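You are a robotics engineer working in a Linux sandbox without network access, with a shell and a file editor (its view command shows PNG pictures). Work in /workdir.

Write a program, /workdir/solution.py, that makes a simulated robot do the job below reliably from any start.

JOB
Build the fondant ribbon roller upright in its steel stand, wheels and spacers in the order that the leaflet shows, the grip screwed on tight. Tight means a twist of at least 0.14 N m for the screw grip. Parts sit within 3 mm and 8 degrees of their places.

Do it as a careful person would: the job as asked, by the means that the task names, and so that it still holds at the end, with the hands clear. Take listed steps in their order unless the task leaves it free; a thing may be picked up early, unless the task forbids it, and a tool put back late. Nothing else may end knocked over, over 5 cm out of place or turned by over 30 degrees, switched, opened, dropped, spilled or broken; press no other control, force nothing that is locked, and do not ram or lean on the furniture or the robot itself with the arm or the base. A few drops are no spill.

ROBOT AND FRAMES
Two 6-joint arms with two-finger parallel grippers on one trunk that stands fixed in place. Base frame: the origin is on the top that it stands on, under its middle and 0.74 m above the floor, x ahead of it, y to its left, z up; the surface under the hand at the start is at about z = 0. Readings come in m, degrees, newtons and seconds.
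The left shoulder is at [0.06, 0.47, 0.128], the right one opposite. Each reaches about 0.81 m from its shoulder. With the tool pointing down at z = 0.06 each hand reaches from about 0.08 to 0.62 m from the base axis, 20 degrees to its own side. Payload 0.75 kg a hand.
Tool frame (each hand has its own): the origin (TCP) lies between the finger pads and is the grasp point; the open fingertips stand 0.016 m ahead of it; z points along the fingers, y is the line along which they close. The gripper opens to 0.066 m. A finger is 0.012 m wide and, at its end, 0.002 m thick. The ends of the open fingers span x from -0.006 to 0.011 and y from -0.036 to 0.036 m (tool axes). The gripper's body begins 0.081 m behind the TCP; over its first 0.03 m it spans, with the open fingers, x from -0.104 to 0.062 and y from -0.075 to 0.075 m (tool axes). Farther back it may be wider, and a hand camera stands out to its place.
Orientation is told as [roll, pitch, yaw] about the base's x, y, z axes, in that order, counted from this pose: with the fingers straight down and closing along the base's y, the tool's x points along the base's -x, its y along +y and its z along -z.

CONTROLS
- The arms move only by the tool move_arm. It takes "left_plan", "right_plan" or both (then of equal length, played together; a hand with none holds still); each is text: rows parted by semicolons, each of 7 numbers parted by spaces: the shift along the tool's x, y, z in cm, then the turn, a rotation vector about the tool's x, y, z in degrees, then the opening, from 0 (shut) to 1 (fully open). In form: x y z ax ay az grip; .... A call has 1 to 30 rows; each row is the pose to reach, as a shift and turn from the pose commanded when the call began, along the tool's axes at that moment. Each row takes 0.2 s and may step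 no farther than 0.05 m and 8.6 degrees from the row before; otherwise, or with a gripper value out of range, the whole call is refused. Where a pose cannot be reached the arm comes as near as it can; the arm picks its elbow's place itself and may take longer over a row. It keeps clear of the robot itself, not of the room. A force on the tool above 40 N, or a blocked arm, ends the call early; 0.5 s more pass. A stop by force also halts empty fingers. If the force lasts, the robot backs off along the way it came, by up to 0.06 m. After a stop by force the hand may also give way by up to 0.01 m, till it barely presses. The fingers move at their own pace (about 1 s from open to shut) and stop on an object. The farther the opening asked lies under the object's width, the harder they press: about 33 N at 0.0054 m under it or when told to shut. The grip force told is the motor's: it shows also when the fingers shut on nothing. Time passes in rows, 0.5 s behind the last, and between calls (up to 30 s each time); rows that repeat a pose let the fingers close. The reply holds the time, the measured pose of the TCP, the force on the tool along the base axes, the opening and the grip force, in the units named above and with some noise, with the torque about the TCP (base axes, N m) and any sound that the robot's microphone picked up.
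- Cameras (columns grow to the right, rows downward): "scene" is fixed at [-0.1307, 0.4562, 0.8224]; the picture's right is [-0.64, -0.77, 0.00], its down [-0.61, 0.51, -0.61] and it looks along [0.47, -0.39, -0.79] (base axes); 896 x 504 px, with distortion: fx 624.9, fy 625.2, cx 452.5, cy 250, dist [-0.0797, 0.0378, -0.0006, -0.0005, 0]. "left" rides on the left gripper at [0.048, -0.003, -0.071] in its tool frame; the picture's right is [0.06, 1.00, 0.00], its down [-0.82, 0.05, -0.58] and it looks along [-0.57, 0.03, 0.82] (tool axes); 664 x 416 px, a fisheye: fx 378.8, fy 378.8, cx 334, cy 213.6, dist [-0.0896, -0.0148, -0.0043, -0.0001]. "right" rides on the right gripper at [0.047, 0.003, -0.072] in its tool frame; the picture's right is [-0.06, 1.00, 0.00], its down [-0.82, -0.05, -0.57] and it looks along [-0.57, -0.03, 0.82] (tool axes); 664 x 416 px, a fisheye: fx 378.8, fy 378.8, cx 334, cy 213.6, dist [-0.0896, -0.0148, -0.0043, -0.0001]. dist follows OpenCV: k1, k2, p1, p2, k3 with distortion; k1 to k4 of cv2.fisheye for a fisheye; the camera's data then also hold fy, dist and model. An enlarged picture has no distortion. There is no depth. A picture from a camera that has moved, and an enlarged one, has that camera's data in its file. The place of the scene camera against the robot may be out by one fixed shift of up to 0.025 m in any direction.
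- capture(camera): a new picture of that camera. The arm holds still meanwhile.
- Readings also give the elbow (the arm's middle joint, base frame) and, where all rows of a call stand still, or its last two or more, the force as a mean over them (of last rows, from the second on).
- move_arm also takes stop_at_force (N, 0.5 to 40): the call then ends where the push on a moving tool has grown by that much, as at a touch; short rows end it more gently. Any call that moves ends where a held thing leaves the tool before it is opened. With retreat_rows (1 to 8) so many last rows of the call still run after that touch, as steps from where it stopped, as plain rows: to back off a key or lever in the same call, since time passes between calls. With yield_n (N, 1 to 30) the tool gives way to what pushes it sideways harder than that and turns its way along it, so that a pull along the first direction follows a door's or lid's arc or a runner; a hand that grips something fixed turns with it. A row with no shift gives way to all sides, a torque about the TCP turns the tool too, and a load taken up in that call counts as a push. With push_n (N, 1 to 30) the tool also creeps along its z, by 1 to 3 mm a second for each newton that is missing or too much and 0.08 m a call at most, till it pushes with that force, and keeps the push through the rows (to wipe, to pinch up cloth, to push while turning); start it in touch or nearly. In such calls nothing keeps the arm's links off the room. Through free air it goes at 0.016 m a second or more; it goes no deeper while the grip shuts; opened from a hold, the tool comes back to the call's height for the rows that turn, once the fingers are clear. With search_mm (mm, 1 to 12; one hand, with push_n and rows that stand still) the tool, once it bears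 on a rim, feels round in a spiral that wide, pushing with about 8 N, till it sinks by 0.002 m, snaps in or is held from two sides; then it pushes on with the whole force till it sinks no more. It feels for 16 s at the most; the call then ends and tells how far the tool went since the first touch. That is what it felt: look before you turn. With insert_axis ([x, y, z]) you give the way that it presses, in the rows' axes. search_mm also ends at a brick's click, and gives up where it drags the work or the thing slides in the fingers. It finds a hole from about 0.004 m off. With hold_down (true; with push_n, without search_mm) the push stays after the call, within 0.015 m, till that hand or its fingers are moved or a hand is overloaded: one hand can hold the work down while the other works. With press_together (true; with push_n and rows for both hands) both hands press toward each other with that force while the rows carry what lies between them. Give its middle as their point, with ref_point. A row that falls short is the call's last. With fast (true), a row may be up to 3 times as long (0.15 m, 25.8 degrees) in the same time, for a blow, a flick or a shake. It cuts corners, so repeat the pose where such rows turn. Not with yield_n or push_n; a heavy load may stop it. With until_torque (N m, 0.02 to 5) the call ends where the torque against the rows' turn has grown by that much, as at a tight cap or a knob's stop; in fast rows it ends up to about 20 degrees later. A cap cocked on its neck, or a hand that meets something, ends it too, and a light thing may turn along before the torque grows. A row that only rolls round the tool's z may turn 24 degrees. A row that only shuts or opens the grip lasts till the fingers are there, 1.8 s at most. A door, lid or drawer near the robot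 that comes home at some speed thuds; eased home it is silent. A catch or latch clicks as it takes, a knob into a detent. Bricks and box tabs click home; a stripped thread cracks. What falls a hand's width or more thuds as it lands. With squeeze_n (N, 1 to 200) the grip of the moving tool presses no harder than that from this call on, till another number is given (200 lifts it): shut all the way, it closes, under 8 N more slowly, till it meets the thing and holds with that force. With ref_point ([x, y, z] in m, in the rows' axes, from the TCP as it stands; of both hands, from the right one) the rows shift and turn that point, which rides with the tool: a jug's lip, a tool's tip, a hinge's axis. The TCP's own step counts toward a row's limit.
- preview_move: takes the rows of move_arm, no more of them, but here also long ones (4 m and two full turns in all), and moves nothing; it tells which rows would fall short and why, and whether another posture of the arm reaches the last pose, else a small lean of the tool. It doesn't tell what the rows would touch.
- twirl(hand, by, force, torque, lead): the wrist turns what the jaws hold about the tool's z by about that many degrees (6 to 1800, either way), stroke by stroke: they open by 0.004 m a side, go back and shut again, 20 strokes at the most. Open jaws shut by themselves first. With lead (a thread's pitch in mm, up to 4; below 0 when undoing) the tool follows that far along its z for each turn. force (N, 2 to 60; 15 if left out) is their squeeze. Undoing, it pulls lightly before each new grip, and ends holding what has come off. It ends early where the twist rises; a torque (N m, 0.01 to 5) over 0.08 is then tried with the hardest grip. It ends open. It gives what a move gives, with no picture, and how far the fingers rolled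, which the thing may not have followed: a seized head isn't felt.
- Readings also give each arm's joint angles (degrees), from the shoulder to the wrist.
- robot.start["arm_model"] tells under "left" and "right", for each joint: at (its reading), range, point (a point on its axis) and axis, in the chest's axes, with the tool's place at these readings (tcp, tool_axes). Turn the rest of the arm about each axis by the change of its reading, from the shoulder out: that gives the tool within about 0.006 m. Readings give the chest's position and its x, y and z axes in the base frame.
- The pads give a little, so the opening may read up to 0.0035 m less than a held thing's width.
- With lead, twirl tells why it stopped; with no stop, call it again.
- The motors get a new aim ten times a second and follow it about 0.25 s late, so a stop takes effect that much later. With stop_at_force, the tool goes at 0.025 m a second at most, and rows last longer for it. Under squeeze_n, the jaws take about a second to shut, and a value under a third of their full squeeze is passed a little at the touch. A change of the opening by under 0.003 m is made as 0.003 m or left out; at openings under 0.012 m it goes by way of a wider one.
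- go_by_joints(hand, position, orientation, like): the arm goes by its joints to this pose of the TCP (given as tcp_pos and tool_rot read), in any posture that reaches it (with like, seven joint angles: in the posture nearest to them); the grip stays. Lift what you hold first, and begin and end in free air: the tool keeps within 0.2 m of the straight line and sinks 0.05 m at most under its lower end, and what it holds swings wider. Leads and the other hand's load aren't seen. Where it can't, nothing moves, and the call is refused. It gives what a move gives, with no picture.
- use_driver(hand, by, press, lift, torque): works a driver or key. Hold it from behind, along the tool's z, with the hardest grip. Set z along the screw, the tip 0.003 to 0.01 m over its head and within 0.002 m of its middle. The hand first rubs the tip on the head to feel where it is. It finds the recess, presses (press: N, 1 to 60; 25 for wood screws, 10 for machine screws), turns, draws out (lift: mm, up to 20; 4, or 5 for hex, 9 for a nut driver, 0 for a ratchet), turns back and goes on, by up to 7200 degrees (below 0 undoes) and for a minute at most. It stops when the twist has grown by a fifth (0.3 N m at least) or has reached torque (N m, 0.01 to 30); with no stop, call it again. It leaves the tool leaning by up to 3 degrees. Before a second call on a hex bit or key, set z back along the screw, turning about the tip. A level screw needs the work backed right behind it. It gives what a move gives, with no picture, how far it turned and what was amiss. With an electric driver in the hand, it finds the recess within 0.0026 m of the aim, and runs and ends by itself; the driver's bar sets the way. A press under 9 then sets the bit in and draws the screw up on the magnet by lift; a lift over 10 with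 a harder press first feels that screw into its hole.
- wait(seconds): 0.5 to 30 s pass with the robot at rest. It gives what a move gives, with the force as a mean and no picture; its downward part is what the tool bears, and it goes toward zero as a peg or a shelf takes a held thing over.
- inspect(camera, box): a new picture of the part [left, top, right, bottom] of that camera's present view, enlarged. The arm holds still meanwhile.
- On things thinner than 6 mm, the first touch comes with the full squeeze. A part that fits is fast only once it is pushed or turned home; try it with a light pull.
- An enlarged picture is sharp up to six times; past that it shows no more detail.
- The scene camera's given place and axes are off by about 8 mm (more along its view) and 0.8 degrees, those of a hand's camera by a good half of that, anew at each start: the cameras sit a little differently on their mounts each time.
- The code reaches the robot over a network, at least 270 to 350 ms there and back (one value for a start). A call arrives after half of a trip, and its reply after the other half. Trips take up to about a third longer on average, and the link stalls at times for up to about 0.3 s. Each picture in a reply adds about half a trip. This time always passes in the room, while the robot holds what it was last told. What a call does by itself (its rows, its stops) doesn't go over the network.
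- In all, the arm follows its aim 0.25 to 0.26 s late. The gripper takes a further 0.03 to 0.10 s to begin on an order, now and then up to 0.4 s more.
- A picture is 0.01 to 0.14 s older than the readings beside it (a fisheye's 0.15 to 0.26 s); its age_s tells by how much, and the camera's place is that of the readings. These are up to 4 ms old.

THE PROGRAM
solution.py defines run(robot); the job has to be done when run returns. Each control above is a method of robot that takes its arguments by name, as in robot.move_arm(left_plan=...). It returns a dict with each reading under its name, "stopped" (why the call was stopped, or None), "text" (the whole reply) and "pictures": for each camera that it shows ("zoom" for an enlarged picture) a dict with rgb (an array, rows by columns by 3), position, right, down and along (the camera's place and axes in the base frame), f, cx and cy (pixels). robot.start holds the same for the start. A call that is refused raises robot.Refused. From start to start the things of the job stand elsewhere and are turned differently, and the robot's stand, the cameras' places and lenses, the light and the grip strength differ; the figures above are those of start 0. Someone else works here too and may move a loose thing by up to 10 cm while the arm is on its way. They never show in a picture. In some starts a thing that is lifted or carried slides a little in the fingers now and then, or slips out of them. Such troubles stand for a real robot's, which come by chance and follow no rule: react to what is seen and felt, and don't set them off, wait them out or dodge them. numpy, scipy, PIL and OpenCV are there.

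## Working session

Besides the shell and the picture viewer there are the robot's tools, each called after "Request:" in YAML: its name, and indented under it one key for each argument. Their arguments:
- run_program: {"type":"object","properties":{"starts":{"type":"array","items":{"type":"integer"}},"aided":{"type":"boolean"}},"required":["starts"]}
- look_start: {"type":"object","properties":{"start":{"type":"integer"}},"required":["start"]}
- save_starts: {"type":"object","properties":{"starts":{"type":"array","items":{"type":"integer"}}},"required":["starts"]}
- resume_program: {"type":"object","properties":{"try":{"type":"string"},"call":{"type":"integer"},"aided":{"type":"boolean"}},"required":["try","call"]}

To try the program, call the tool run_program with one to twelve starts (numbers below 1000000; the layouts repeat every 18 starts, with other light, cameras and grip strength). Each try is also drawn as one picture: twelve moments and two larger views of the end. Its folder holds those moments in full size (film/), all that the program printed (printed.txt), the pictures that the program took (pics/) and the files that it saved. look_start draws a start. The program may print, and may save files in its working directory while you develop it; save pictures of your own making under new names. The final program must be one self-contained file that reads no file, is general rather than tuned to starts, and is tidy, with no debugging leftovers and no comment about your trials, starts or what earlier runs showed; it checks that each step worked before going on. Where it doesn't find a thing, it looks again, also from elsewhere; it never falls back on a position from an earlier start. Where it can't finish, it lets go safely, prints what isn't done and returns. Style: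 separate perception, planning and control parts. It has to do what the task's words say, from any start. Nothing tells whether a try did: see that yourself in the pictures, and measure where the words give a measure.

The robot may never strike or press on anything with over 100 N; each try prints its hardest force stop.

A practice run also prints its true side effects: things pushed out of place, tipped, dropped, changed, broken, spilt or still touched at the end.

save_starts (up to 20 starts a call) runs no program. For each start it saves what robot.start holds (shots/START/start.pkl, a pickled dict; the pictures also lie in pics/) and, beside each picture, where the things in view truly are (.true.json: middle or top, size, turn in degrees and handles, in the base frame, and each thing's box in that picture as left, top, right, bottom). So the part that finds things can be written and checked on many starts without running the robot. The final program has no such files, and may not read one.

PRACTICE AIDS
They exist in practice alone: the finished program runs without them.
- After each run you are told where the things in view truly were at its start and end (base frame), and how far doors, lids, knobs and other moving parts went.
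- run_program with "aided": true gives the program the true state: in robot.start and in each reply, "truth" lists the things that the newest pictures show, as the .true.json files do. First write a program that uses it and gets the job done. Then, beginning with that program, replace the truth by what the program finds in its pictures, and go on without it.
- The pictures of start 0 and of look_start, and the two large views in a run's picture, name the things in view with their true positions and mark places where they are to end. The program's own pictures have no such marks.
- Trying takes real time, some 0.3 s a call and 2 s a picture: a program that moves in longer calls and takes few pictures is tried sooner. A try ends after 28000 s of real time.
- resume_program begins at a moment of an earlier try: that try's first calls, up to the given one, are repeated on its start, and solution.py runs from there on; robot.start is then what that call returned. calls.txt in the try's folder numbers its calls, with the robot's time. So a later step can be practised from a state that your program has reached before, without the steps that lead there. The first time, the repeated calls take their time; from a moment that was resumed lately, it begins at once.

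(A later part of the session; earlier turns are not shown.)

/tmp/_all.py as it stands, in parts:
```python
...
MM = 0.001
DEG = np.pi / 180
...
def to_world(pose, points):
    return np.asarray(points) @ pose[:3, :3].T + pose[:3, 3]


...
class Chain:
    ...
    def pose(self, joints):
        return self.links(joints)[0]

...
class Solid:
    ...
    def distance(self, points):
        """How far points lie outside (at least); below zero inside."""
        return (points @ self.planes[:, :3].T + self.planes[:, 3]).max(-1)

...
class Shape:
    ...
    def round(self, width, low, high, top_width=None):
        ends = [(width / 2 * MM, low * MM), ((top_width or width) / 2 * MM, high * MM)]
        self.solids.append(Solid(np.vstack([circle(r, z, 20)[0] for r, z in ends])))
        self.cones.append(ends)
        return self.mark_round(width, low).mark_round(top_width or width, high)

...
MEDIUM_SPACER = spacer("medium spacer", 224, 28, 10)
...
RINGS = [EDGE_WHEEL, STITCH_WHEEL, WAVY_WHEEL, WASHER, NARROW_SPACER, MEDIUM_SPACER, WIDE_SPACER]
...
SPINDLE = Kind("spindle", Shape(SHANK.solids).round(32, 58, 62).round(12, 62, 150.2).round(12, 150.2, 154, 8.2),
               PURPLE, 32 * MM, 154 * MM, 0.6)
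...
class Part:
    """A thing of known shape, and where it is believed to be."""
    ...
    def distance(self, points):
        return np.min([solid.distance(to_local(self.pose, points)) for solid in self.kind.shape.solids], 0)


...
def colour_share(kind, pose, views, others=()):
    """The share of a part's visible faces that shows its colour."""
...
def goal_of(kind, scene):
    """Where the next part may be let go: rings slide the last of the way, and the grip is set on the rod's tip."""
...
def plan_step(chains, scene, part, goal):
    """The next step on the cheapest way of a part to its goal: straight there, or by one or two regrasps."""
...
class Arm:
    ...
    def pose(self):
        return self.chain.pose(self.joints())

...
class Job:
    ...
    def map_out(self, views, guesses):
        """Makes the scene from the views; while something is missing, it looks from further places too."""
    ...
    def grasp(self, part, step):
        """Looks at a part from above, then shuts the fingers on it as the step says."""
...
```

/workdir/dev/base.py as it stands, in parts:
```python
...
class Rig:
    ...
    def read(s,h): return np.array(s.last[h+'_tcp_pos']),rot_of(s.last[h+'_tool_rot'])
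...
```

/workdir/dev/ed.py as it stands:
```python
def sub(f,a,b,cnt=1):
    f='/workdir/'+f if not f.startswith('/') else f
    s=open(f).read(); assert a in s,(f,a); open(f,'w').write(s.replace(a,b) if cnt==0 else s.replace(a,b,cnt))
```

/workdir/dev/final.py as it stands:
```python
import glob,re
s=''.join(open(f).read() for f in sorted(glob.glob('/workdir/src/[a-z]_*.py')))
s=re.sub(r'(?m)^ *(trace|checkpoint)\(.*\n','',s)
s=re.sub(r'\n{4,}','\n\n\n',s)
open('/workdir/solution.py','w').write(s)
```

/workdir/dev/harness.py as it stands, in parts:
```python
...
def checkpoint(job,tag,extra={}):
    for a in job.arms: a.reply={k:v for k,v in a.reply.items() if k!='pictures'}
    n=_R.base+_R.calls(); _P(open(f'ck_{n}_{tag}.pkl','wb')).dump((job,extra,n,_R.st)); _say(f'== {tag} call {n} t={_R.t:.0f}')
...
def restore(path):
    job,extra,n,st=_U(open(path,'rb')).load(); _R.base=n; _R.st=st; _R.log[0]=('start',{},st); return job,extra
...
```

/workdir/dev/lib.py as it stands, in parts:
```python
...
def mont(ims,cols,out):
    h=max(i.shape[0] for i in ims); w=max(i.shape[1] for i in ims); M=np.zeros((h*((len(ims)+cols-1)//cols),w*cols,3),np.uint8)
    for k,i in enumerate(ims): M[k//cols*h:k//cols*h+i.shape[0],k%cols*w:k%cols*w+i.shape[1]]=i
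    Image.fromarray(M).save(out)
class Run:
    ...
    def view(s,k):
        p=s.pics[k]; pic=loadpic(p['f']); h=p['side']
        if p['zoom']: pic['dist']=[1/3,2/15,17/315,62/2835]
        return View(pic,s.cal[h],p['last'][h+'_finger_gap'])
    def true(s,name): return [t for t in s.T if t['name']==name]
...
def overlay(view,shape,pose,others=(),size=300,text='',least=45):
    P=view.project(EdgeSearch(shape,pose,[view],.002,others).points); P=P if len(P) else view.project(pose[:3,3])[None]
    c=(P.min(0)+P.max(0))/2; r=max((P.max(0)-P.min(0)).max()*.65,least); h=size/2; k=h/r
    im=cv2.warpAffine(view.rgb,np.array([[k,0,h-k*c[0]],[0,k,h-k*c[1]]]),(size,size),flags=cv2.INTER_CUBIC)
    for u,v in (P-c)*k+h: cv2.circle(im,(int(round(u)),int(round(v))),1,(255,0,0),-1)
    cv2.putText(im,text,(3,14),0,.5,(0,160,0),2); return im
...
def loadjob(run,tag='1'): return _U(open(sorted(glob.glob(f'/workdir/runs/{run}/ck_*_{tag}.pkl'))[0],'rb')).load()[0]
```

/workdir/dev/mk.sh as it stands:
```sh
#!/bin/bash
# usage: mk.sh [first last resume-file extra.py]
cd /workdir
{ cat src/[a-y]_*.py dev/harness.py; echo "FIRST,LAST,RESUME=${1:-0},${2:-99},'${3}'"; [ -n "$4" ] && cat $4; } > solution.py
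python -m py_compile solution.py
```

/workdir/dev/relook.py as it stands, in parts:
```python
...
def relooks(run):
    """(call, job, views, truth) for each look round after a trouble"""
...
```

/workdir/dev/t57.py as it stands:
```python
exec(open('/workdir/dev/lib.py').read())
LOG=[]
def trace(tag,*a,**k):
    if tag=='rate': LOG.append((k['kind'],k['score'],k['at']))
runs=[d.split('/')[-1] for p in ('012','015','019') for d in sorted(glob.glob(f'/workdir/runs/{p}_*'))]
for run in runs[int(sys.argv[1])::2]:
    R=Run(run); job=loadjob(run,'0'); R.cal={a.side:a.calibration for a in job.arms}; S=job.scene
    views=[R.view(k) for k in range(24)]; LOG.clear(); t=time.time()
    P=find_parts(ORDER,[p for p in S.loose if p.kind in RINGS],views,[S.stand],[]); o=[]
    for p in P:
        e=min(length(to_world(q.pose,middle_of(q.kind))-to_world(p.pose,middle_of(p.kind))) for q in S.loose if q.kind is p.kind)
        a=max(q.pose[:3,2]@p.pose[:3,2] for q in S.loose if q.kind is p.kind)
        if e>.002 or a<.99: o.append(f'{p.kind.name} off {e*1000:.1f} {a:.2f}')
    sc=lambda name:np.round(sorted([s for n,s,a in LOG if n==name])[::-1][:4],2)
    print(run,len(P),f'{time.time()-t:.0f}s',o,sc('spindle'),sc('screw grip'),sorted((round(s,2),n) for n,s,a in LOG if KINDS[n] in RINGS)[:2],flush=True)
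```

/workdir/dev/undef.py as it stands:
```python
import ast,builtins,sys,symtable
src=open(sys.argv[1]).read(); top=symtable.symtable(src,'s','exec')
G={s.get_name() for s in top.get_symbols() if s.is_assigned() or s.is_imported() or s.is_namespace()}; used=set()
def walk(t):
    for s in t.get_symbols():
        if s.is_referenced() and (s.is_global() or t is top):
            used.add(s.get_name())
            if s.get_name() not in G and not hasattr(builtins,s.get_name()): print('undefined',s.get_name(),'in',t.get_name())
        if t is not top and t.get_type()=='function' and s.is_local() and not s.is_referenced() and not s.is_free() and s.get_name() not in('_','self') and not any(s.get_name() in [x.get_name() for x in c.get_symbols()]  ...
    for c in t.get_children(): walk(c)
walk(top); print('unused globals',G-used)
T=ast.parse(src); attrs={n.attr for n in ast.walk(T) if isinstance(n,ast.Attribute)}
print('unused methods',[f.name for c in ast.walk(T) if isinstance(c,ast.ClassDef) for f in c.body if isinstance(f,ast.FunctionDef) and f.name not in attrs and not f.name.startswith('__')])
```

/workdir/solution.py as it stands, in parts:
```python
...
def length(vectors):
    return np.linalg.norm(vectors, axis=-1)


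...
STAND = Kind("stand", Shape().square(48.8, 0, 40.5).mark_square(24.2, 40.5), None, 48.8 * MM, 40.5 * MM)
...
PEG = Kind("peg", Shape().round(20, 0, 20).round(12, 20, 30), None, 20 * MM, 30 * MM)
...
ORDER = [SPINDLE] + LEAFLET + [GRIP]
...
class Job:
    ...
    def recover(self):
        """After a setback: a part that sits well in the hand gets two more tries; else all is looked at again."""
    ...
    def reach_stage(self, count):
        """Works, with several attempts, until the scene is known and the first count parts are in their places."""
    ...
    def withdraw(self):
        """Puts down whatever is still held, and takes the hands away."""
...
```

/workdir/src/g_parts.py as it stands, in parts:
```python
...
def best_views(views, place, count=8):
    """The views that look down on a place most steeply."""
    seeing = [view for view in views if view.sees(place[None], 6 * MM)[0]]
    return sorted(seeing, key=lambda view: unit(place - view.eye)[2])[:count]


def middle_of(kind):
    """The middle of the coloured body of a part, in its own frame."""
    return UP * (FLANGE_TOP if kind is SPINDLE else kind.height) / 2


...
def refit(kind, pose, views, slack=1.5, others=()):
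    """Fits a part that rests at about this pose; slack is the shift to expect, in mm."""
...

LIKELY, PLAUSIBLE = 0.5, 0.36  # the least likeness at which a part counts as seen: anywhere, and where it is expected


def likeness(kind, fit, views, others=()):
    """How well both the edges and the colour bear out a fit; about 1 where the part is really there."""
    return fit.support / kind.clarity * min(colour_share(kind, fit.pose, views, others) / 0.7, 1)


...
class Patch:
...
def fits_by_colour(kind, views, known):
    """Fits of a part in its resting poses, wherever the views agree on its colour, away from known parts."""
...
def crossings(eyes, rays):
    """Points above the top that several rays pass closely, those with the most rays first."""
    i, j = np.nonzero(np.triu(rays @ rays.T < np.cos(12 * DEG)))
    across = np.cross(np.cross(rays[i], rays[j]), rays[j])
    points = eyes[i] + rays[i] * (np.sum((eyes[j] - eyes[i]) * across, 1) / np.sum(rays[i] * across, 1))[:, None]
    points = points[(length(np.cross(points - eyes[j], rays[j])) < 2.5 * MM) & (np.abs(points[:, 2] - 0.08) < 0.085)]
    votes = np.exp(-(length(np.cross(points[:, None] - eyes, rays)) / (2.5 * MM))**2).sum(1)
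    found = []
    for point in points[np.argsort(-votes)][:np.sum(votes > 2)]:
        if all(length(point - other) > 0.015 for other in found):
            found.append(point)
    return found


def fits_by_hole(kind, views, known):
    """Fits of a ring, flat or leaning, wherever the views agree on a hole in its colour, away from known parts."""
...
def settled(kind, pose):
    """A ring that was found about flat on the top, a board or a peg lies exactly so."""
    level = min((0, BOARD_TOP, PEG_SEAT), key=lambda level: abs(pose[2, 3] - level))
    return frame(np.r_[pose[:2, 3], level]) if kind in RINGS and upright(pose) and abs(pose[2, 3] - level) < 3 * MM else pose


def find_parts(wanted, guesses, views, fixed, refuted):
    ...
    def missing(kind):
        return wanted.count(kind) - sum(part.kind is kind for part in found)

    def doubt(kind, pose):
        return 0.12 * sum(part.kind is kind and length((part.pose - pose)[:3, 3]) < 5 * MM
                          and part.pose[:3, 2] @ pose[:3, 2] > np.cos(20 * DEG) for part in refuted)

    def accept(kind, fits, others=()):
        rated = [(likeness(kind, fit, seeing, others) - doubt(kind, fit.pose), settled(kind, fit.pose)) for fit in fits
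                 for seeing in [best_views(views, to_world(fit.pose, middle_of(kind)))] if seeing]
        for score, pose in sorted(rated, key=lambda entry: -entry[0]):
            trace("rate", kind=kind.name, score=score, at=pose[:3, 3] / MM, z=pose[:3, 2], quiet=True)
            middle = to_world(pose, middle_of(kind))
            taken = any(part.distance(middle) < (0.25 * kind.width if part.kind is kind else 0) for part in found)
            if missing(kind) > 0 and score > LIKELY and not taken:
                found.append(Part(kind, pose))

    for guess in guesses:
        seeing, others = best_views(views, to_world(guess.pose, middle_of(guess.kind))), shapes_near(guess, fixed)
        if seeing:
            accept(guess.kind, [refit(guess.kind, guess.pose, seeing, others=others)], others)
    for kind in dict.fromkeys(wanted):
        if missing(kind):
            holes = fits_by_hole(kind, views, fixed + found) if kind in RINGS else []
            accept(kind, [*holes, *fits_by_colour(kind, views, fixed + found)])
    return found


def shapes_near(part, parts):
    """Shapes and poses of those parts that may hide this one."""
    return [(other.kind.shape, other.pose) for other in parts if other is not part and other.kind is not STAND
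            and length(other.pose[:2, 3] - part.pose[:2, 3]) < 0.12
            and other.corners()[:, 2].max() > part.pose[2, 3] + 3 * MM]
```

```bash
cd /workdir; export OMP_NUM_THREADS=1 OPENBLAS_NUM_THREADS=1
python - <<'EOF'
exec(open('dev/ed.py').read())
sub('src/g_parts.py','''LIKELY, PLAUSIBLE = 0.5, 0.36  # the least likeness at which a part counts as seen: anywhere, and where it is expected
''','''# The least likeness at which a part counts as seen: among things of like shape and colour, anywhere, where it is expected.
DISTINCT, LIKELY, PLAUSIBLE = 0.66, 0.5, 0.36
''')
sub('src/g_parts.py','def accept(kind, fits, others=()):','def accept(kind, fits, least, others=()):')
sub('src/g_parts.py','score > LIKELY and not taken','score > least and not taken')
sub('src/g_parts.py','seeing, others=others)], others)','seeing, others=others)], LIKELY, others)')
sub('src/g_parts.py','*fits_by_colour(kind, views, fixed + found)])','*fits_by_colour(kind, views, fixed + found)], DISTINCT if kind in RINGS else LIKELY)')
EOF
cat > dev/t58.py <<'EOF'
exec(open('/workdir/dev/relook.py').read())
ims=[]
for run in ('015_start84','019_start97','019_start102'):
    R=Run(run); job=loadjob(run,'0'); R.cal={a.side:a.calibration for a in job.arms}; S=job.scene
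    views=[R.view(k) for k in range(24)]; print(run,R.true('roller spindle'))
    F=[(likeness(SPINDLE,f,s),f,s) for f in fits_by_colour(SPINDLE,views,[S.stand]+[p for p in S.loose if p.kind in RINGS]) for s in [best_views(views,to_world(f.pose,middle_of(SPINDLE)))]]
    F.sort(key=lambda e:-e[0])
    for l,f,s in F[:4]: print('  ',round(l,2),round(f.support,2),round(colour_share(SPINDLE,f.pose,s),2),f.pose[:3,3]/MM,f.pose[:3,2],round(np.arctan2(f.pose[1,0],f.pose[0,0])/DEG))
    l,f,s=F[0]; ims+=[overlay(v,SPINDLE.shape,f.pose,size=200) for v in (s*2)[:8]]
mont(ims,8,'/tmp/o.png')
n,load=list(relooks('019_start101'))[3]; job,views,truth,W=load(); S=job.scene; S.refuted=[]
job.hold=None; job.map_out(views,S.loose)
p=[p for p in S.loose if p.kind is MEDIUM_SPACER][0]; t=time.time()
st=plan_step(job.chains,S,p,goal_of(p.kind,S)); print(st.arm,st.grasp.width,st.tool,st.rest,time.time()-t)
EOF
python dev/t58.py
```

```text
015_start84 [{'name': 'roller spindle', 'centre': [0.428, 0.024, 0.087], 'size': [0.032, 0.032, 0.154], 'yaw': -158.0, 'tilt': 0, 'foot_top_z': [0.01, 0.164]}]
   0.57 0.34 0.89 [425.33  25.83  10.  ] [0. 0. 1.] 27
   0.51 0.31 0.78 [413.84 -46.58  20.14] [ 0.4  -0.92 -0.03] 113
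   0.5 0.3 0.77 [ 496.31 -142.75   37.08] [ 0.94  0.22 -0.26] -167
   0.41 0.25 0.76 [418.76 -46.43  13.  ] [ 0.32 -0.94  0.08] -71
019_start97 [{'name': 'roller spindle', 'centre': [0.24, 0.082, 0.077], 'size': [0.032, 0.032, 0.154], 'yaw': -28.0, 'tilt': 0, 'foot_top_z': [0.0, 0.154]}]
   0.73 0.44 0.87 [244.69  78.5    0.  ] [0. 0. 1.] -18
   0.52 0.36 0.6 [552.13 -18.88  41.51] [ 0.54  0.82 -0.19] -124
   0.42 0.25 0.86 [244.83  79.    10.  ] [0. 0. 1.] 61
   0.24 0.16 0.63 [559.65  -1.75  10.  ] [0. 0. 1.] 75
019_start102 [{'name': 'roller spindle', 'centre': [0.428, 0.024, 0.087], 'size': [0.032, 0.032, 0.154], 'yaw': -158.0, 'tilt': 0, 'foot_top_z': [0.01, 0.164]}]
   0.72 0.43 0.9 [427.28  24.84  10.  ] [0. 0. 1.] 29
   0.5 0.31 0.68 [ 489.48 -146.81   40.82] [ 0.96  0.2  -0.22] -168
   0.41 0.24 0.78 [426.59  24.87   0.  ] [0. 0. 1.] 29
   0.26 0.17 0.64 [ 511.34 -137.89   10.  ] [0. 0. 1.] 39
1 0.01 [[-0.86  0.07  0.5   0.52]
 [ 0.06  1.   -0.03 -0.19]
 [-0.5   0.   -0.87  0.03]
 [ 0.    0.    0.    1.  ]] [[-0.   -0.   -1.    0.17]
 [ 0.   -1.    0.   -0.14]
 [-1.    0.    0.    0.01]
 [ 0.    0.    0.    1.  ]] 6.889044284820557
```

View /tmp/o.png

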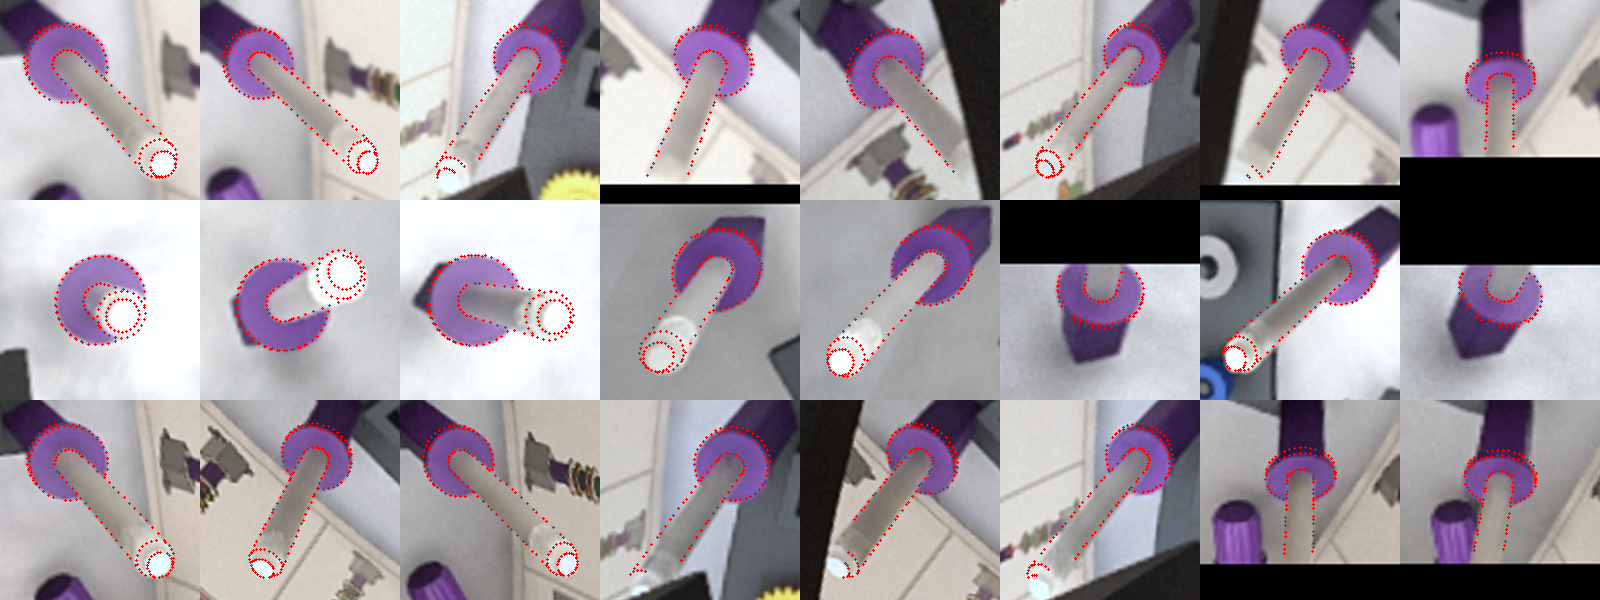

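```bash
cd /workdir; export OMP_NUM_THREADS=1 OPENBLAS_NUM_THREADS=1
python - <<'EOF'
s=open('src/g_parts.py').read()
a=s.index('    def accept(kind, fits, least'); b=s.index('    return found\n\n\ndef shapes_near')
s=s[:a]+'''    def rated(kind, fits, least, others=()):
        for fit in fits:
            seeing = best_views(views, to_world(fit.pose, middle_of(kind)))
            score = likeness(kind, fit, seeing, others) - doubt(kind, fit.pose) if seeing else 0.0
            trace("rate", kind=kind.name, score=score, at=fit.pose[:3, 3] / MM, z=fit.pose[:3, 2], quiet=True)
            if score > least:
                yield score, Part(kind, settled(kind, fit.pose))

    def search(kind):
        fits = list(fits_by_colour(kind, views, fixed + found))
        if kind not in RINGS:
            return rated(kind, fits, LIKELY)
        return rated(kind, [*fits, *fits_by_hole(kind, views, fixed + found)], DISTINCT)

    def accept(candidates):
        for _, new in sorted(candidates, key=lambda entry: -entry[0]):
            middle = to_world(new.pose, middle_of(new.kind))
            taken = any(part.distance(middle) < 0.25 * new.kind.width * (part.kind is new.kind) for part in found)
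            if missing(new.kind) > 0 and not taken:
                found.append(new)

    for guess in guesses:
        seeing, others = best_views(views, to_world(guess.pose, middle_of(guess.kind))), shapes_near(guess, fixed)
        if seeing:
            accept(rated(guess.kind, [refit(guess.kind, guess.pose, seeing, others=others)], LIKELY, others))
    accept([candidate for kind in dict.fromkeys(wanted) if missing(kind) for candidate in search(kind)])
'''+s[b:]
open('src/g_parts.py','w').write(s)
EOF
sed -n '/^def find_parts/,/^def shapes_near/p' src/g_parts.py
(python dev/t57.py 0 > /tmp/a.txt 2>&1 & python dev/t57.py 1 > /tmp/b.txt 2>&1; wait); cat /tmp/a.txt /tmp/b.txt | cut -c1-85
```

```text
def find_parts(wanted, guesses, views, fixed, refuted):
    """As many parts of the wanted kinds as the views show: where guessed if they lie there, else anywhere.

    A pose counts for less if a close look has refuted it before.
    """
    found = []

    def missing(kind):
        return wanted.count(kind) - sum(part.kind is kind for part in found)

    def doubt(kind, pose):
        return 0.12 * sum(part.kind is kind and length((part.pose - pose)[:3, 3]) < 5 * MM
                          and part.pose[:3, 2] @ pose[:3, 2] > np.cos(20 * DEG) for part in refuted)

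    def rated(kind, fits, least, others=()):
        for fit in fits:
            seeing = best_views(views, to_world(fit.pose, middle_of(kind)))
            score = likeness(kind, fit, seeing, others) - doubt(kind, fit.pose) if seeing else 0.0
            trace("rate", kind=kind.name, score=score, at=fit.pose[:3, 3] / MM, z=fit.pose[:3, 2], quiet=True)
            if score > least:
                yield score, Part(kind, settled(kind, fit.pose))

    def search(kind):
        fits = list(fits_by_colour(kind, views, fixed + found))
        if kind not in RINGS:
            return rated(kind, fits, LIKELY)
        return rated(kind, [*fits, *fits_by_hole(kind, views, fixed + found)], DISTINCT)

    def accept(candidates):
        for _, new in sorted(candidates, key=lambda entry: -entry[0]):
            middle = to_world(new.pose, middle_of(new.kind))
            taken = any(part.distance(middle) < 0.25 * new.kind.width * (part.kind is new.kind) for part in found)
            if missing(new.kind) > 0 and not taken:
                found.append(new)

    for guess in guesses:
        seeing, others = best_views(views, to_world(guess.pose, middle_of(guess.kind))), shapes_near(guess, fixed)
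        if seeing:
            accept(rated(guess.kind, [refit(guess.kind, guess.pose, seeing, others=others)], LIKELY, others))
    accept([candidate for kind in dict.fromkeys(wanted) if missing(kind) for candidate in search(kind)])
    return found


def shapes_near(part, parts):
012_start54 13 10s [] [0.83 0.7  0.34 0.28] [1.04 1.02 0.78 0.57] [(0.98, 'wide space
012_start57 13 9s [] [0.78 0.43 0.3  0.27] [0.98 0.98 0.57 0.41] [(0.91, 'wide spacer
012_start60 13 9s [] [0.96 0.93 0.29 0.25] [0.89 0.88 0.81 0.73] [(0.92, 'wide spacer
012_start66 13 9s [] [0.77 0.55 0.42 0.34] [0.92 0.89 0.54 0.46] [(0.86, 'stitch whee
012_start68 13 10s [] [0.94 0.48 0.38 0.36] [1.2  1.17 0.7  0.48] [(0.93, 'wide space
015_start72 13 9s [] [0.79 0.66 0.3  0.29] [1.03 1.03 0.73 0.57] [(1.01, 'stitch whee
015_start75 13 9s [] [0.78 0.38 0.3  0.21] [0.96 0.95 0.53 0.43] [(0.87, 'stitch whee
015_start78 13 10s [] [0.98 0.92 0.32 0.27] [1.07 1.06 0.75 0.75] [(1.01, 'wide space
015_start81 13 9s [] [0.81 0.45 0.33 0.3 ] [1.01 1.01 0.6  0.49] [(0.91, 'edge wheel'
015_start85 13 10s [] [0.79 0.47 0.41 0.37] [0.99 0.99 0.52 0.43] [(0.91, 'wide space
019_start101 13 12s [] [0.93 0.45 0.29 0.25] [1.03 0.96 0.55 0.42] [(0.95, 'stitch wh
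019_start104 13 11s [] [0.93 0.49 0.45 0.44] [1.12 1.1  0.7  0.48] [(0.89, 'wide spac
019_start90 13 11s [] [0.82 0.66 0.52 0.3 ] [1.   0.99 0.71 0.51] [(0.92, 'wide space
019_start94 13 12s [] [0.86 0.48 0.35 0.33] [0.94 0.91 0.57 0.49] [(0.97, 'wide space
019_start97 13 11s [] [0.73 0.52 0.42 0.24] [0.96 0.94 0.6  0.5 ] [(0.87, 'wide space
012_start56 13 9s [] [0.86 0.47 0.42 0.37] [1.07 1.03 0.74 0.68] [(1.0, 'wide spacer'
012_start58 13 8s [] [0.87 0.43 0.37 0.37] [0.95 0.94 0.69 0.56] [(0.98, 'wide spacer
012_start62 13 11s [] [0.93 0.92 0.76 0.31] [1.01 0.99 0.65 0.65] [(0.81, 'stitch whe
012_start67 13 8s [] [0.79 0.47 0.46 0.31] [0.92 0.92 0.47 0.41] [(0.82, 'stitch whee
012_start71 13 10s [] [0.86 0.48 0.33 0.31] [1.09 1.08 0.65 0.49] [(0.94, 'stitch whe
015_start74 13 9s [] [0.93 0.53 0.48 0.38] [1.06 1.02 0.72 0.65] [(0.95, 'wide spacer
015_start77 13 9s [] [0.8  0.57 0.29 0.27] [1.12 1.11 0.67 0.51] [(0.92, 'wide spacer
015_start80 13 10s [] [1.02 0.99 0.88 0.25] [1.   1.   0.78 0.7 ] [(0.88, 'wide space
015_start84 13 8s [] [0.57 0.51 0.5  0.41] [0.84 0.81 0.43 0.4 ] [(0.78, 'stitch whee
015_start88 13 10s [] [0.77 0.38 0.29 0.26] [0.92 0.92 0.55 0.45] [(0.8, 'stitch whee
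019_start102 13 11s [] [0.72 0.5  0.41 0.26] [1.   0.95 0.47 0.39] [(0.93, 'narrow sp
019_start106 13 11s [] [1.   0.49 0.48 0.35] [1.16 1.16 0.63 0.51] [(1.03, 'wide spac
019_start92 13 11s [] [0.82 0.41 0.38 0.36] [1.   0.99 0.77 0.61] [(0.94, 'stitch whe
019_start96 13 13s [] [0.92 0.9  0.9  0.37] [0.96 0.96 0.76 0.75] [(0.83, 'wide space
019_start99 13 12s [] [0.88 0.55 0.3  0.29] [1.07 1.04 0.58 0.45] [(0.9, 'edge wheel'
```

```bash
cd /workdir; export OMP_NUM_THREADS=1 OPENBLAS_NUM_THREADS=1
cat > dev/x_res.py <<'EOF'
CASES={'/workdir/runs/019_start101/ck_392_trouble.pkl':6,'/workdir/runs/019_start104/ck_398_trouble.pkl':10}
def dev_run(robot):
    for path,stage in CASES.items():
        job=restore(path)[0]
        if all(length(np.subtract(a.reply[a.side+'_tcp_pos'],robot.start[a.side+'_tcp_pos']))<.004 for a in job.arms): break
    else: raise RuntimeError('no match')
    job.scene.refuted=[]
    def renew(part): part.kind=next(k for k in ORDER+[STAND,PEG] if k.name==part.kind.name)
    job.recover(); job.reach_stage(stage); checkpoint(job,str(stage)); job.withdraw(); print('DONE')
EOF
bash dev/mk.sh 0 99 "" dev/x_res.py; python dev/undef.py solution.py | grep -v "unused local"; ls runs/019_start101/ck_392* runs/019_start104/ck_398*
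```

```text
unused globals {'run', 'yaw', '_os'}
unused methods ['undone', 'persistent_id', 'persistent_load']
runs/019_start101/ck_392_trouble.pkl
runs/019_start104/ck_398_trouble.pkl
```

Request:
resume_program:
  try: "019_start101"
  call: 392
  aided: true

```text
start 101: the program ran to its end; ended at 1124 s after 93 calls; force stops 0; side effects: none; picture: runs/020_start101/film.png
truly, at the start (base frame, m): roller spindle middle [0.279, -0.092, 0.077], turned -77.0 degrees; washer middle [0.408, -0.22, 0.022], turned -98.0 degrees; edge wheel middle [0.36, -0.005, 0.023], turned -86.0 degrees; narrow spacer middle [0.269, -0.263, 0.023], turned -98.0 degrees; stitch wheel middle [0.264, 0.073, 0.023], turned -86.0 degrees; medium spacer middle [0.343, -0.211, 0.025], turned -98.0 degrees; stitch wheel middle [0.444, 0.086, 0.023], turned -86.0 degrees; narrow spacer middle [0.334, -0.272, 0.023], turned -98.0 degrees; edge wheel middle [0.271, -0.011, 0.023], turned -86.0 degrees; wide spacer middle [0.399, -0.282, 0.03], turned -98.0 degrees; wavy wheel middle [0.354, 0.079, 0.023], turned -86.0 degrees; washer middle [0.278, -0.201, 0.022], turned -98.0 degrees; screw grip middle [0.182, -0.275, 0.015], turned -162.0 degrees; centre rod middle [0.296, -0.409, 0.099], turned 90.0 degrees; long dowel straw middle [0.296, -0.455, 0.067], turned 90.0 degrees; long dowel straw middle [0.296, -0.501, 0.067], turned 90.0 degrees
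truly, at the end (base frame, m): roller spindle middle [0.348, -0.13, 0.085], turned -90.0 degrees; washer middle [0.403, -0.148, 0.002], turned -29.0 degrees; edge wheel middle [0.36, -0.005, 0.023], turned -86.0 degrees; narrow spacer middle [0.268, -0.264, 0.023], turned -98.0 degrees; stitch wheel middle [0.33, 0.037, 0.013], turned -57.0 degrees; medium spacer middle [0.348, -0.13, 0.096], turned 126.0 degrees; stitch wheel middle [0.348, -0.13, 0.088], turned -113.0 degrees; edge wheel middle [0.348, -0.13, 0.077], turned -102.0 degrees; wide spacer middle [0.398, -0.282, 0.03], turned -98.0 degrees; wavy wheel middle [0.355, 0.08, 0.023], turned -86.0 degrees; screw grip middle [0.182, -0.275, 0.015], turned -162.0 degrees; centre rod middle [0.296, -0.409, 0.099], turned 90.0 degrees; long dowel straw middle [0.296, -0.501, 0.067], turned 90.0 degrees; long dowel straw middle [0.25, -0.547, 0.067], turned 90.0 degrees; long dowel straw middle [0.296, -0.455, 0.067], turned 90.0 degrees; long dowel straw middle [0.296, -0.547, 0.067], turned 90.0 degrees
DONE
cpu 45 t 1123.3
```

Request:
resume_program:
  try: "019_start104"
  call: 398
  aided: true

```text
start 104: the program ran to its end; ended at 1045 s after 72 calls; force stops 0; side effects: none; picture: runs/021_start104/film.png
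truly, at the start (base frame, m): roller spindle middle [0.295, 0.175, 0.077], turned -150.0 degrees; washer middle [0.389, 0.02, 0.022], turned -81.0 degrees; edge wheel middle [0.284, 0.24, 0.023], turned -92.0 degrees; narrow spacer middle [0.268, -0.061, 0.023], turned -81.0 degrees; stitch wheel middle [0.197, 0.327, 0.023], turned -92.0 degrees; medium spacer middle [0.324, 0.01, 0.025], turned -81.0 degrees; stitch wheel middle [0.377, 0.32, 0.023], turned -92.0 degrees; narrow spacer middle [0.333, -0.051, 0.023], turned -81.0 degrees; edge wheel middle [0.194, 0.243, 0.023], turned -92.0 degrees; wide spacer middle [0.399, -0.041, 0.03], turned -81.0 degrees; wavy wheel middle [0.287, 0.324, 0.023], turned -92.0 degrees; washer middle [0.259, 0.0, 0.022], turned -81.0 degrees; screw grip middle [0.16, 0.013, 0.015], turned -136.0 degrees; centre rod middle [0.296, -0.159, 0.099], turned 90.0 degrees; short dowel straw middle [0.25, -0.159, 0.049], turned 90.0 degrees; spacer peg board middle [0.364, -0.015, 0.015], turned -81.0 degrees
truly, at the end (base frame, m): roller spindle middle [0.348, 0.12, 0.085], turned -90.0 degrees; washer middle [0.389, 0.021, 0.022], turned -81.0 degrees; edge wheel middle [0.348, 0.12, 0.077], turned -138.0 degrees; narrow spacer middle [0.348, 0.121, 0.082], turned 157.0 degrees; stitch wheel middle [0.348, 0.121, 0.088], turned -136.0 degrees; medium spacer middle [0.348, 0.12, 0.096], turned -68.0 degrees; stitch wheel middle [0.348, 0.12, 0.103], turned -168.0 degrees; edge wheel middle [0.348, 0.12, 0.114], turned -78.0 degrees; wide spacer middle [0.348, 0.12, 0.127], turned 179.0 degrees; wavy wheel middle [0.287, 0.324, 0.023], turned -92.0 degrees; washer middle [0.347, 0.12, 0.072], turned -128.0 degrees; screw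 grip middle [0.16, 0.013, 0.015], turned -136.0 degrees; pinstriped tier middle [0.358, -0.49, 0.054], turned -90.0 degrees; screw ring middle [0.233, 0.487, 0.013], turned 90.0 degrees; nozzle cover middle [0.233, 0.417, 0.021], turned 90.0 degrees; screw ring middle [0.303, 0.487, 0.013], turned 90.0 degrees
DONE
cpu 30 t 1044.8
```

```bash
cd /workdir; export OMP_NUM_THREADS=1 OPENBLAS_NUM_THREADS=1; cat runs/020_start101/trace.txt runs/021_start104/trace.txt | grep -v "rate" | cut -c1-170
python dev/final.py; python -m py_compile solution.py; python dev/undef.py solution.py | grep -v "unused local"; wc -l solution.py; awk 'length>128{print FILENAME": "FNR": "length}' solution.py; grep -n -i "trace\|checkpoint\|open(\|pickle\|truth\|start [0-9]\|earlier\|trial" solution.py; grep -n "#" solution.py | grep -v "# ---" | cut -c1-170
```

```text
 map  parts=8 views=24 odd=[('screw grip', ([ 202.8, -293.1,   16.1]), ([-0.6,  0.8, -0.1])), ('washer', ([ 408.6, -146.8,    0. ]), ([0., 0., 1.])), ('stitch wheel', ([3
 take #1 c445 medium lk 1.10 sup 0.83/30 moved [ 0.4 -1.1 -0. ] [ 0.1 -0.   0.3] arm=right tilt=30.0001 rest=True
 shut  miss=[-0.7  0.2 -1.1] gap=0.0095
 hand #2 c457 medium lk 1.25 sup 0.94/14 moved [-0.  -0.3 -0.5] [-0.2  0.2 -0. ] 
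 down  miss=[-0.2  0.9 -0.4] drop=0.0
 take #3 c463 medium lk 0.97 sup 0.73/65 moved [-0.1 -3.3 -0.1] [ 0.   0.  -0.6] arm=right tilt=48.0 rest=False
 shut  miss=[ 0.3 -0.6  0. ] gap=0.0267
 hand #4 c475 medium lk 0.90 sup 0.67/63 moved [ 0.5 -0.4  0.7] [-0.3 -0.2 -0. ] 
 tip #5 c475  lk 0.66 sup 0.66/47 moved [0.4 0.  0. ] [0. 0. 0.] drop=7.0
 hand #6 c477 medium lk 0.90 sup 0.67/62 moved [-0.1 -0.  -0.1] [-0.4 -0.3 -0. ] 
 over  miss=[-0.3  0.4  0.1] turn=[-0.2 -0.  -0. ]
 hand #7 c480 medium lk 0.92 sup 0.69/52 moved [0.  0.1 0.1] [ 0.   0.5 -0.3] 
 in  off=[ 1.1  0.1 -8.1] tilt=0.4026
 low  miss=-0.5974
 built #8 c484 medium lk 1.16 sup 0.87/36 moved [ 0.   0.1 -0.3] [0. 0. 0.] 
== 6 call 484 t=1116
 map  parts=4 views=24 odd=[('screw grip', ([185. ,  16.7,  14.3]), ([-1. , -0.2, -0. ])), ('wide spacer', ([464.1, 170.9,  15.6]), ([-1. ,  0.3, -0.1]))]
 take #1 c452 wide s lk 0.78 sup 0.58/67 moved [-1.3  0.8 -0.2] [0.6 1.8 0.3] arm=left tilt=3.9674 rest=False
 shut  miss=[-0.1 -0.4 -0.7] gap=0.0266
 hand #2 c459 wide s lk 1.02 sup 0.76/55 moved [ 1.6 -0.1  0.2] [-0.  -2.4 -0. ] 
 tip #3 c459  lk 0.65 sup 0.65/35 moved [-0.3 -0.7  0. ] [0. 0. 0.] drop=11.0
 hand #4 c461 wide s lk 1.05 sup 0.79/55 moved [ 0. -0.  0.] [-0.  -0.2 -0. ] 
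 over  miss=[ 0.3 -0.2 -1. ] turn=[ 0.1  0.1 -0.1]
 hand #5 c464 wide s lk 1.06 sup 0.80/56 moved [-0.  0. -0.] [-0.   0.1 -0. ] 
 in  off=[ 0.  -0.4 -7.9] tilt=0.1363
 low  miss=-1.6678
 built #6 c468 wide s lk 1.12 sup 0.84/50 moved [ 0.  -0.5 -1.3] [0. 0. 0.] 
== 10 call 468 t=1034
unused globals {'run', 'yaw'}
unused methods []
2192 solution.py
537:    def scores(self, trials, effect, blur):
538:        """How well each of many trial moves fits; effect turns a move into the edge points' shifts along their normals."""
541:        indices = (np.rint((some @ effect.T + self.reach) / (steps[1] - steps[0])) for some in np.array_split(trials, 16))
565:            trials = np.random.default_rng(0).uniform(-2, 2, (800 * len(ways), len(ways)))
566:            step = trials[np.argmax(search.scores(trials, effect, blur) * (1 - 0.01 * np.sum(trials**2, 1)))]
39:# Geometry: poses are 4 x 4 matrices; most functions also take stacks of them
171:# Shapes of the parts and of the gripper
281:# A shape's origin is the middle of its underside; clarity is the share of its edges that a picture usually shows.
284:BORE = 13.6  # mm, across the mouth of every ring's hole
285:PEG_SEAT = 0.020  # height at which the rings lie on their peg boards
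307:# The order that the leaflet shows, from the spindle's flange upward.
322:FLANGE_TOP = 62 * MM  # on the spindle, above the end of its shank
325:SOCKET_FLOOR = 8 * MM  # where the spindle's shank ends in the stand
342:PAD_X = 3 * MM  # the middle of the finger pads, along the tool's x
343:PINCH = np.array([PAD_X, 0, 8 * MM])  # where the pads press on a part
344:FINGERTIP = np.array([[8.6, 2.6, 15.6], [-1.2, 0.06, 16.2]]) * MM  # two corners of the end of a shut finger
368:HAND_BODY = [block((-23, 23), (-76, 76), (-108, -81)),  # finger rail
369:             block((-43, 37), (-50, 50), (-110, -98)),  # back plate
370:             block((20, 65), (-10, 10), (-105, -80)),  # hand camera
372:                             for y in (-29, 29)]) * MM),  # second camera and its bracket
373:             block((-45, 28), (-30, 30), (-230, -100))]  # motor and wrist
377:# Perception: pictures, and fitting shapes to their edges
397:    PINHOLE = [1 / 3, 2 / 15, 17 / 315, 62 / 2835]  # the tangent's series: an enlarged picture as a fisheye's
491:Fit = namedtuple("Fit", "pose support count")  # support: how well the count edge points in view were met, 0 to 1
504:    NOISE = 0.05  # steps in log brightness below this are grain
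505:    CLEAR = 0.15  # and from this on they are plain edges
515:        apparent = length(np.cross(directions, unit(points - view.eye)))  # foreshortened edges keep fewer points
597:# Perception: finding the rings
600:WORK_AREA = np.array([[-0.15, -0.55], [0.70, 0.55]])  # corners of the part of the top that is searched
645:Sighting = namedtuple("Sighting", "kind pixel")  # pixel: where the middle of the ring's underside appears
670:# Perception: where the hands truly are
791:# Perception: finding the stand, and parts wherever and however they lie
854:# The least likeness at which a part counts as seen: among things of like shape and colour, anywhere, where it is expected.
873:    def credible(fit):  # a ring seen edge on meets some edges in any picture, so a wide turn has to fit well
912:# How parts come to rest, other than rings on their faces: the lean of the z axis, and the height of the middle.
952:        votes -= 0.6 * ndimage.gaussian_filter(votes, 9)  # a wide stretch of the colour is some other thing
1057:# Perception: everything else on the top, as a cloud of points
1109:# Planning: the room that the hands have
1138:    ROBOT = [((0.0, 0.0), 0.05, 0.6), ((0.06, 0.47), 0.10, 0.16), ((0.06, -0.47), 0.10, 0.16)]  # place, radius, height
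1196:        self.refuted = []  # parts as they were believed to lie, until a close look did not show them
1233:        points[low, 2] = BOARD_TOP / 2  # a fingertip may graze a board, if there is no better way
1261:# Planning: grasps, and the steps that bring a part to its place
1264:# pose: the tool in the part's frame; final: whether the part can be mounted when held so.
1266:# Where a part may be let go, the height that it comes down from, and how far it falls from each pose.
1269:HOVER = 0.05  # the hands come down on loose parts from this far above
1303:    return grasps if upright(part.pose) else grasps + grasps_by_ends(kind.height / MM, 18, 5)  # by the wall over the hole
1378:Step = namedtuple("Step", "arm grasp tool rest")  # take the part with the tool here; put it down at rest, unless that is None
1430:# Planning: paths
1499:# Planning: where to look from
1502:SIGHT = np.array([-np.sin(27 * DEG), 0, np.cos(27 * DEG)])  # the middle of the camera's clear view, in the tool frame
1504:# Survey stations of the left arm (mirrored for the right one): the aim's offset from the middle of the work,
1505:# and the tool's yaw, tilt and side lean in degrees. They differ widely so that they pin down the arm's errors.
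1509:# Where to look as well, a row at a time, while something is missing: aims on the top, and the tool's yaw.
1549:# Control: soft joints with friction
1590:    LONGEST_ROW = 0.044  # as a stride, it also keeps a row's turn under 8.6 degrees
1591:    IDLE_TWIST = 0.05  # N m, what the last joint's own friction takes
1752:        self.held = inverse(arm.pose()) @ part.pose  # the part's pose in the tool frame
1753:        self.held[1, 3] -= to_world(self.held, to_world(self.grasp.pose, PINCH) * UP)[1]  # shutting fingers centre it
1834:# The job
1837:ATTEMPTS = 7  # for each part
1838:STROKE = 110 * DEG  # while screwing, the last joint goes from minus this to plus this
1839:SNUG, TIGHT_ENOUGH, TIGHT = 0.08, 0.16, 0.21  # N m; the job asks for at least 0.14
1844:        self.failures = (Trouble, robot.Refused, ValueError)  # ValueError: a picture with nothing usable in it
1847:        self.middle = np.array([0.28, 0.0, PEG_SEAT])  # of the work
1849:        self.tips = {"left": [], "right": []}  # where each hand has seen the rod's tip
1851:    # Getting about
1875:    # Looking round
1943:    # Taking and putting down
2016:    # Building
2028:        for _ in range(2):  # the first look tells how to turn the wrist
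2080:        self.confirm(part, arm, LIKELY / 2)  # it has just been seen going in
2086:        allowance = (0.7 + 0.5 * hold.setbacks) * MM  # the same result again points to an error in the arm's own height
2124:    # Setbacks
```

```bash
cd /workdir && cp solution.py final_v2.py && wc -l solution.py && python -m py_compile solution.py && echo ok && grep -n "truth\|pickle\|open(" solution.py | head
```

```text
2192 solution.py
ok
```

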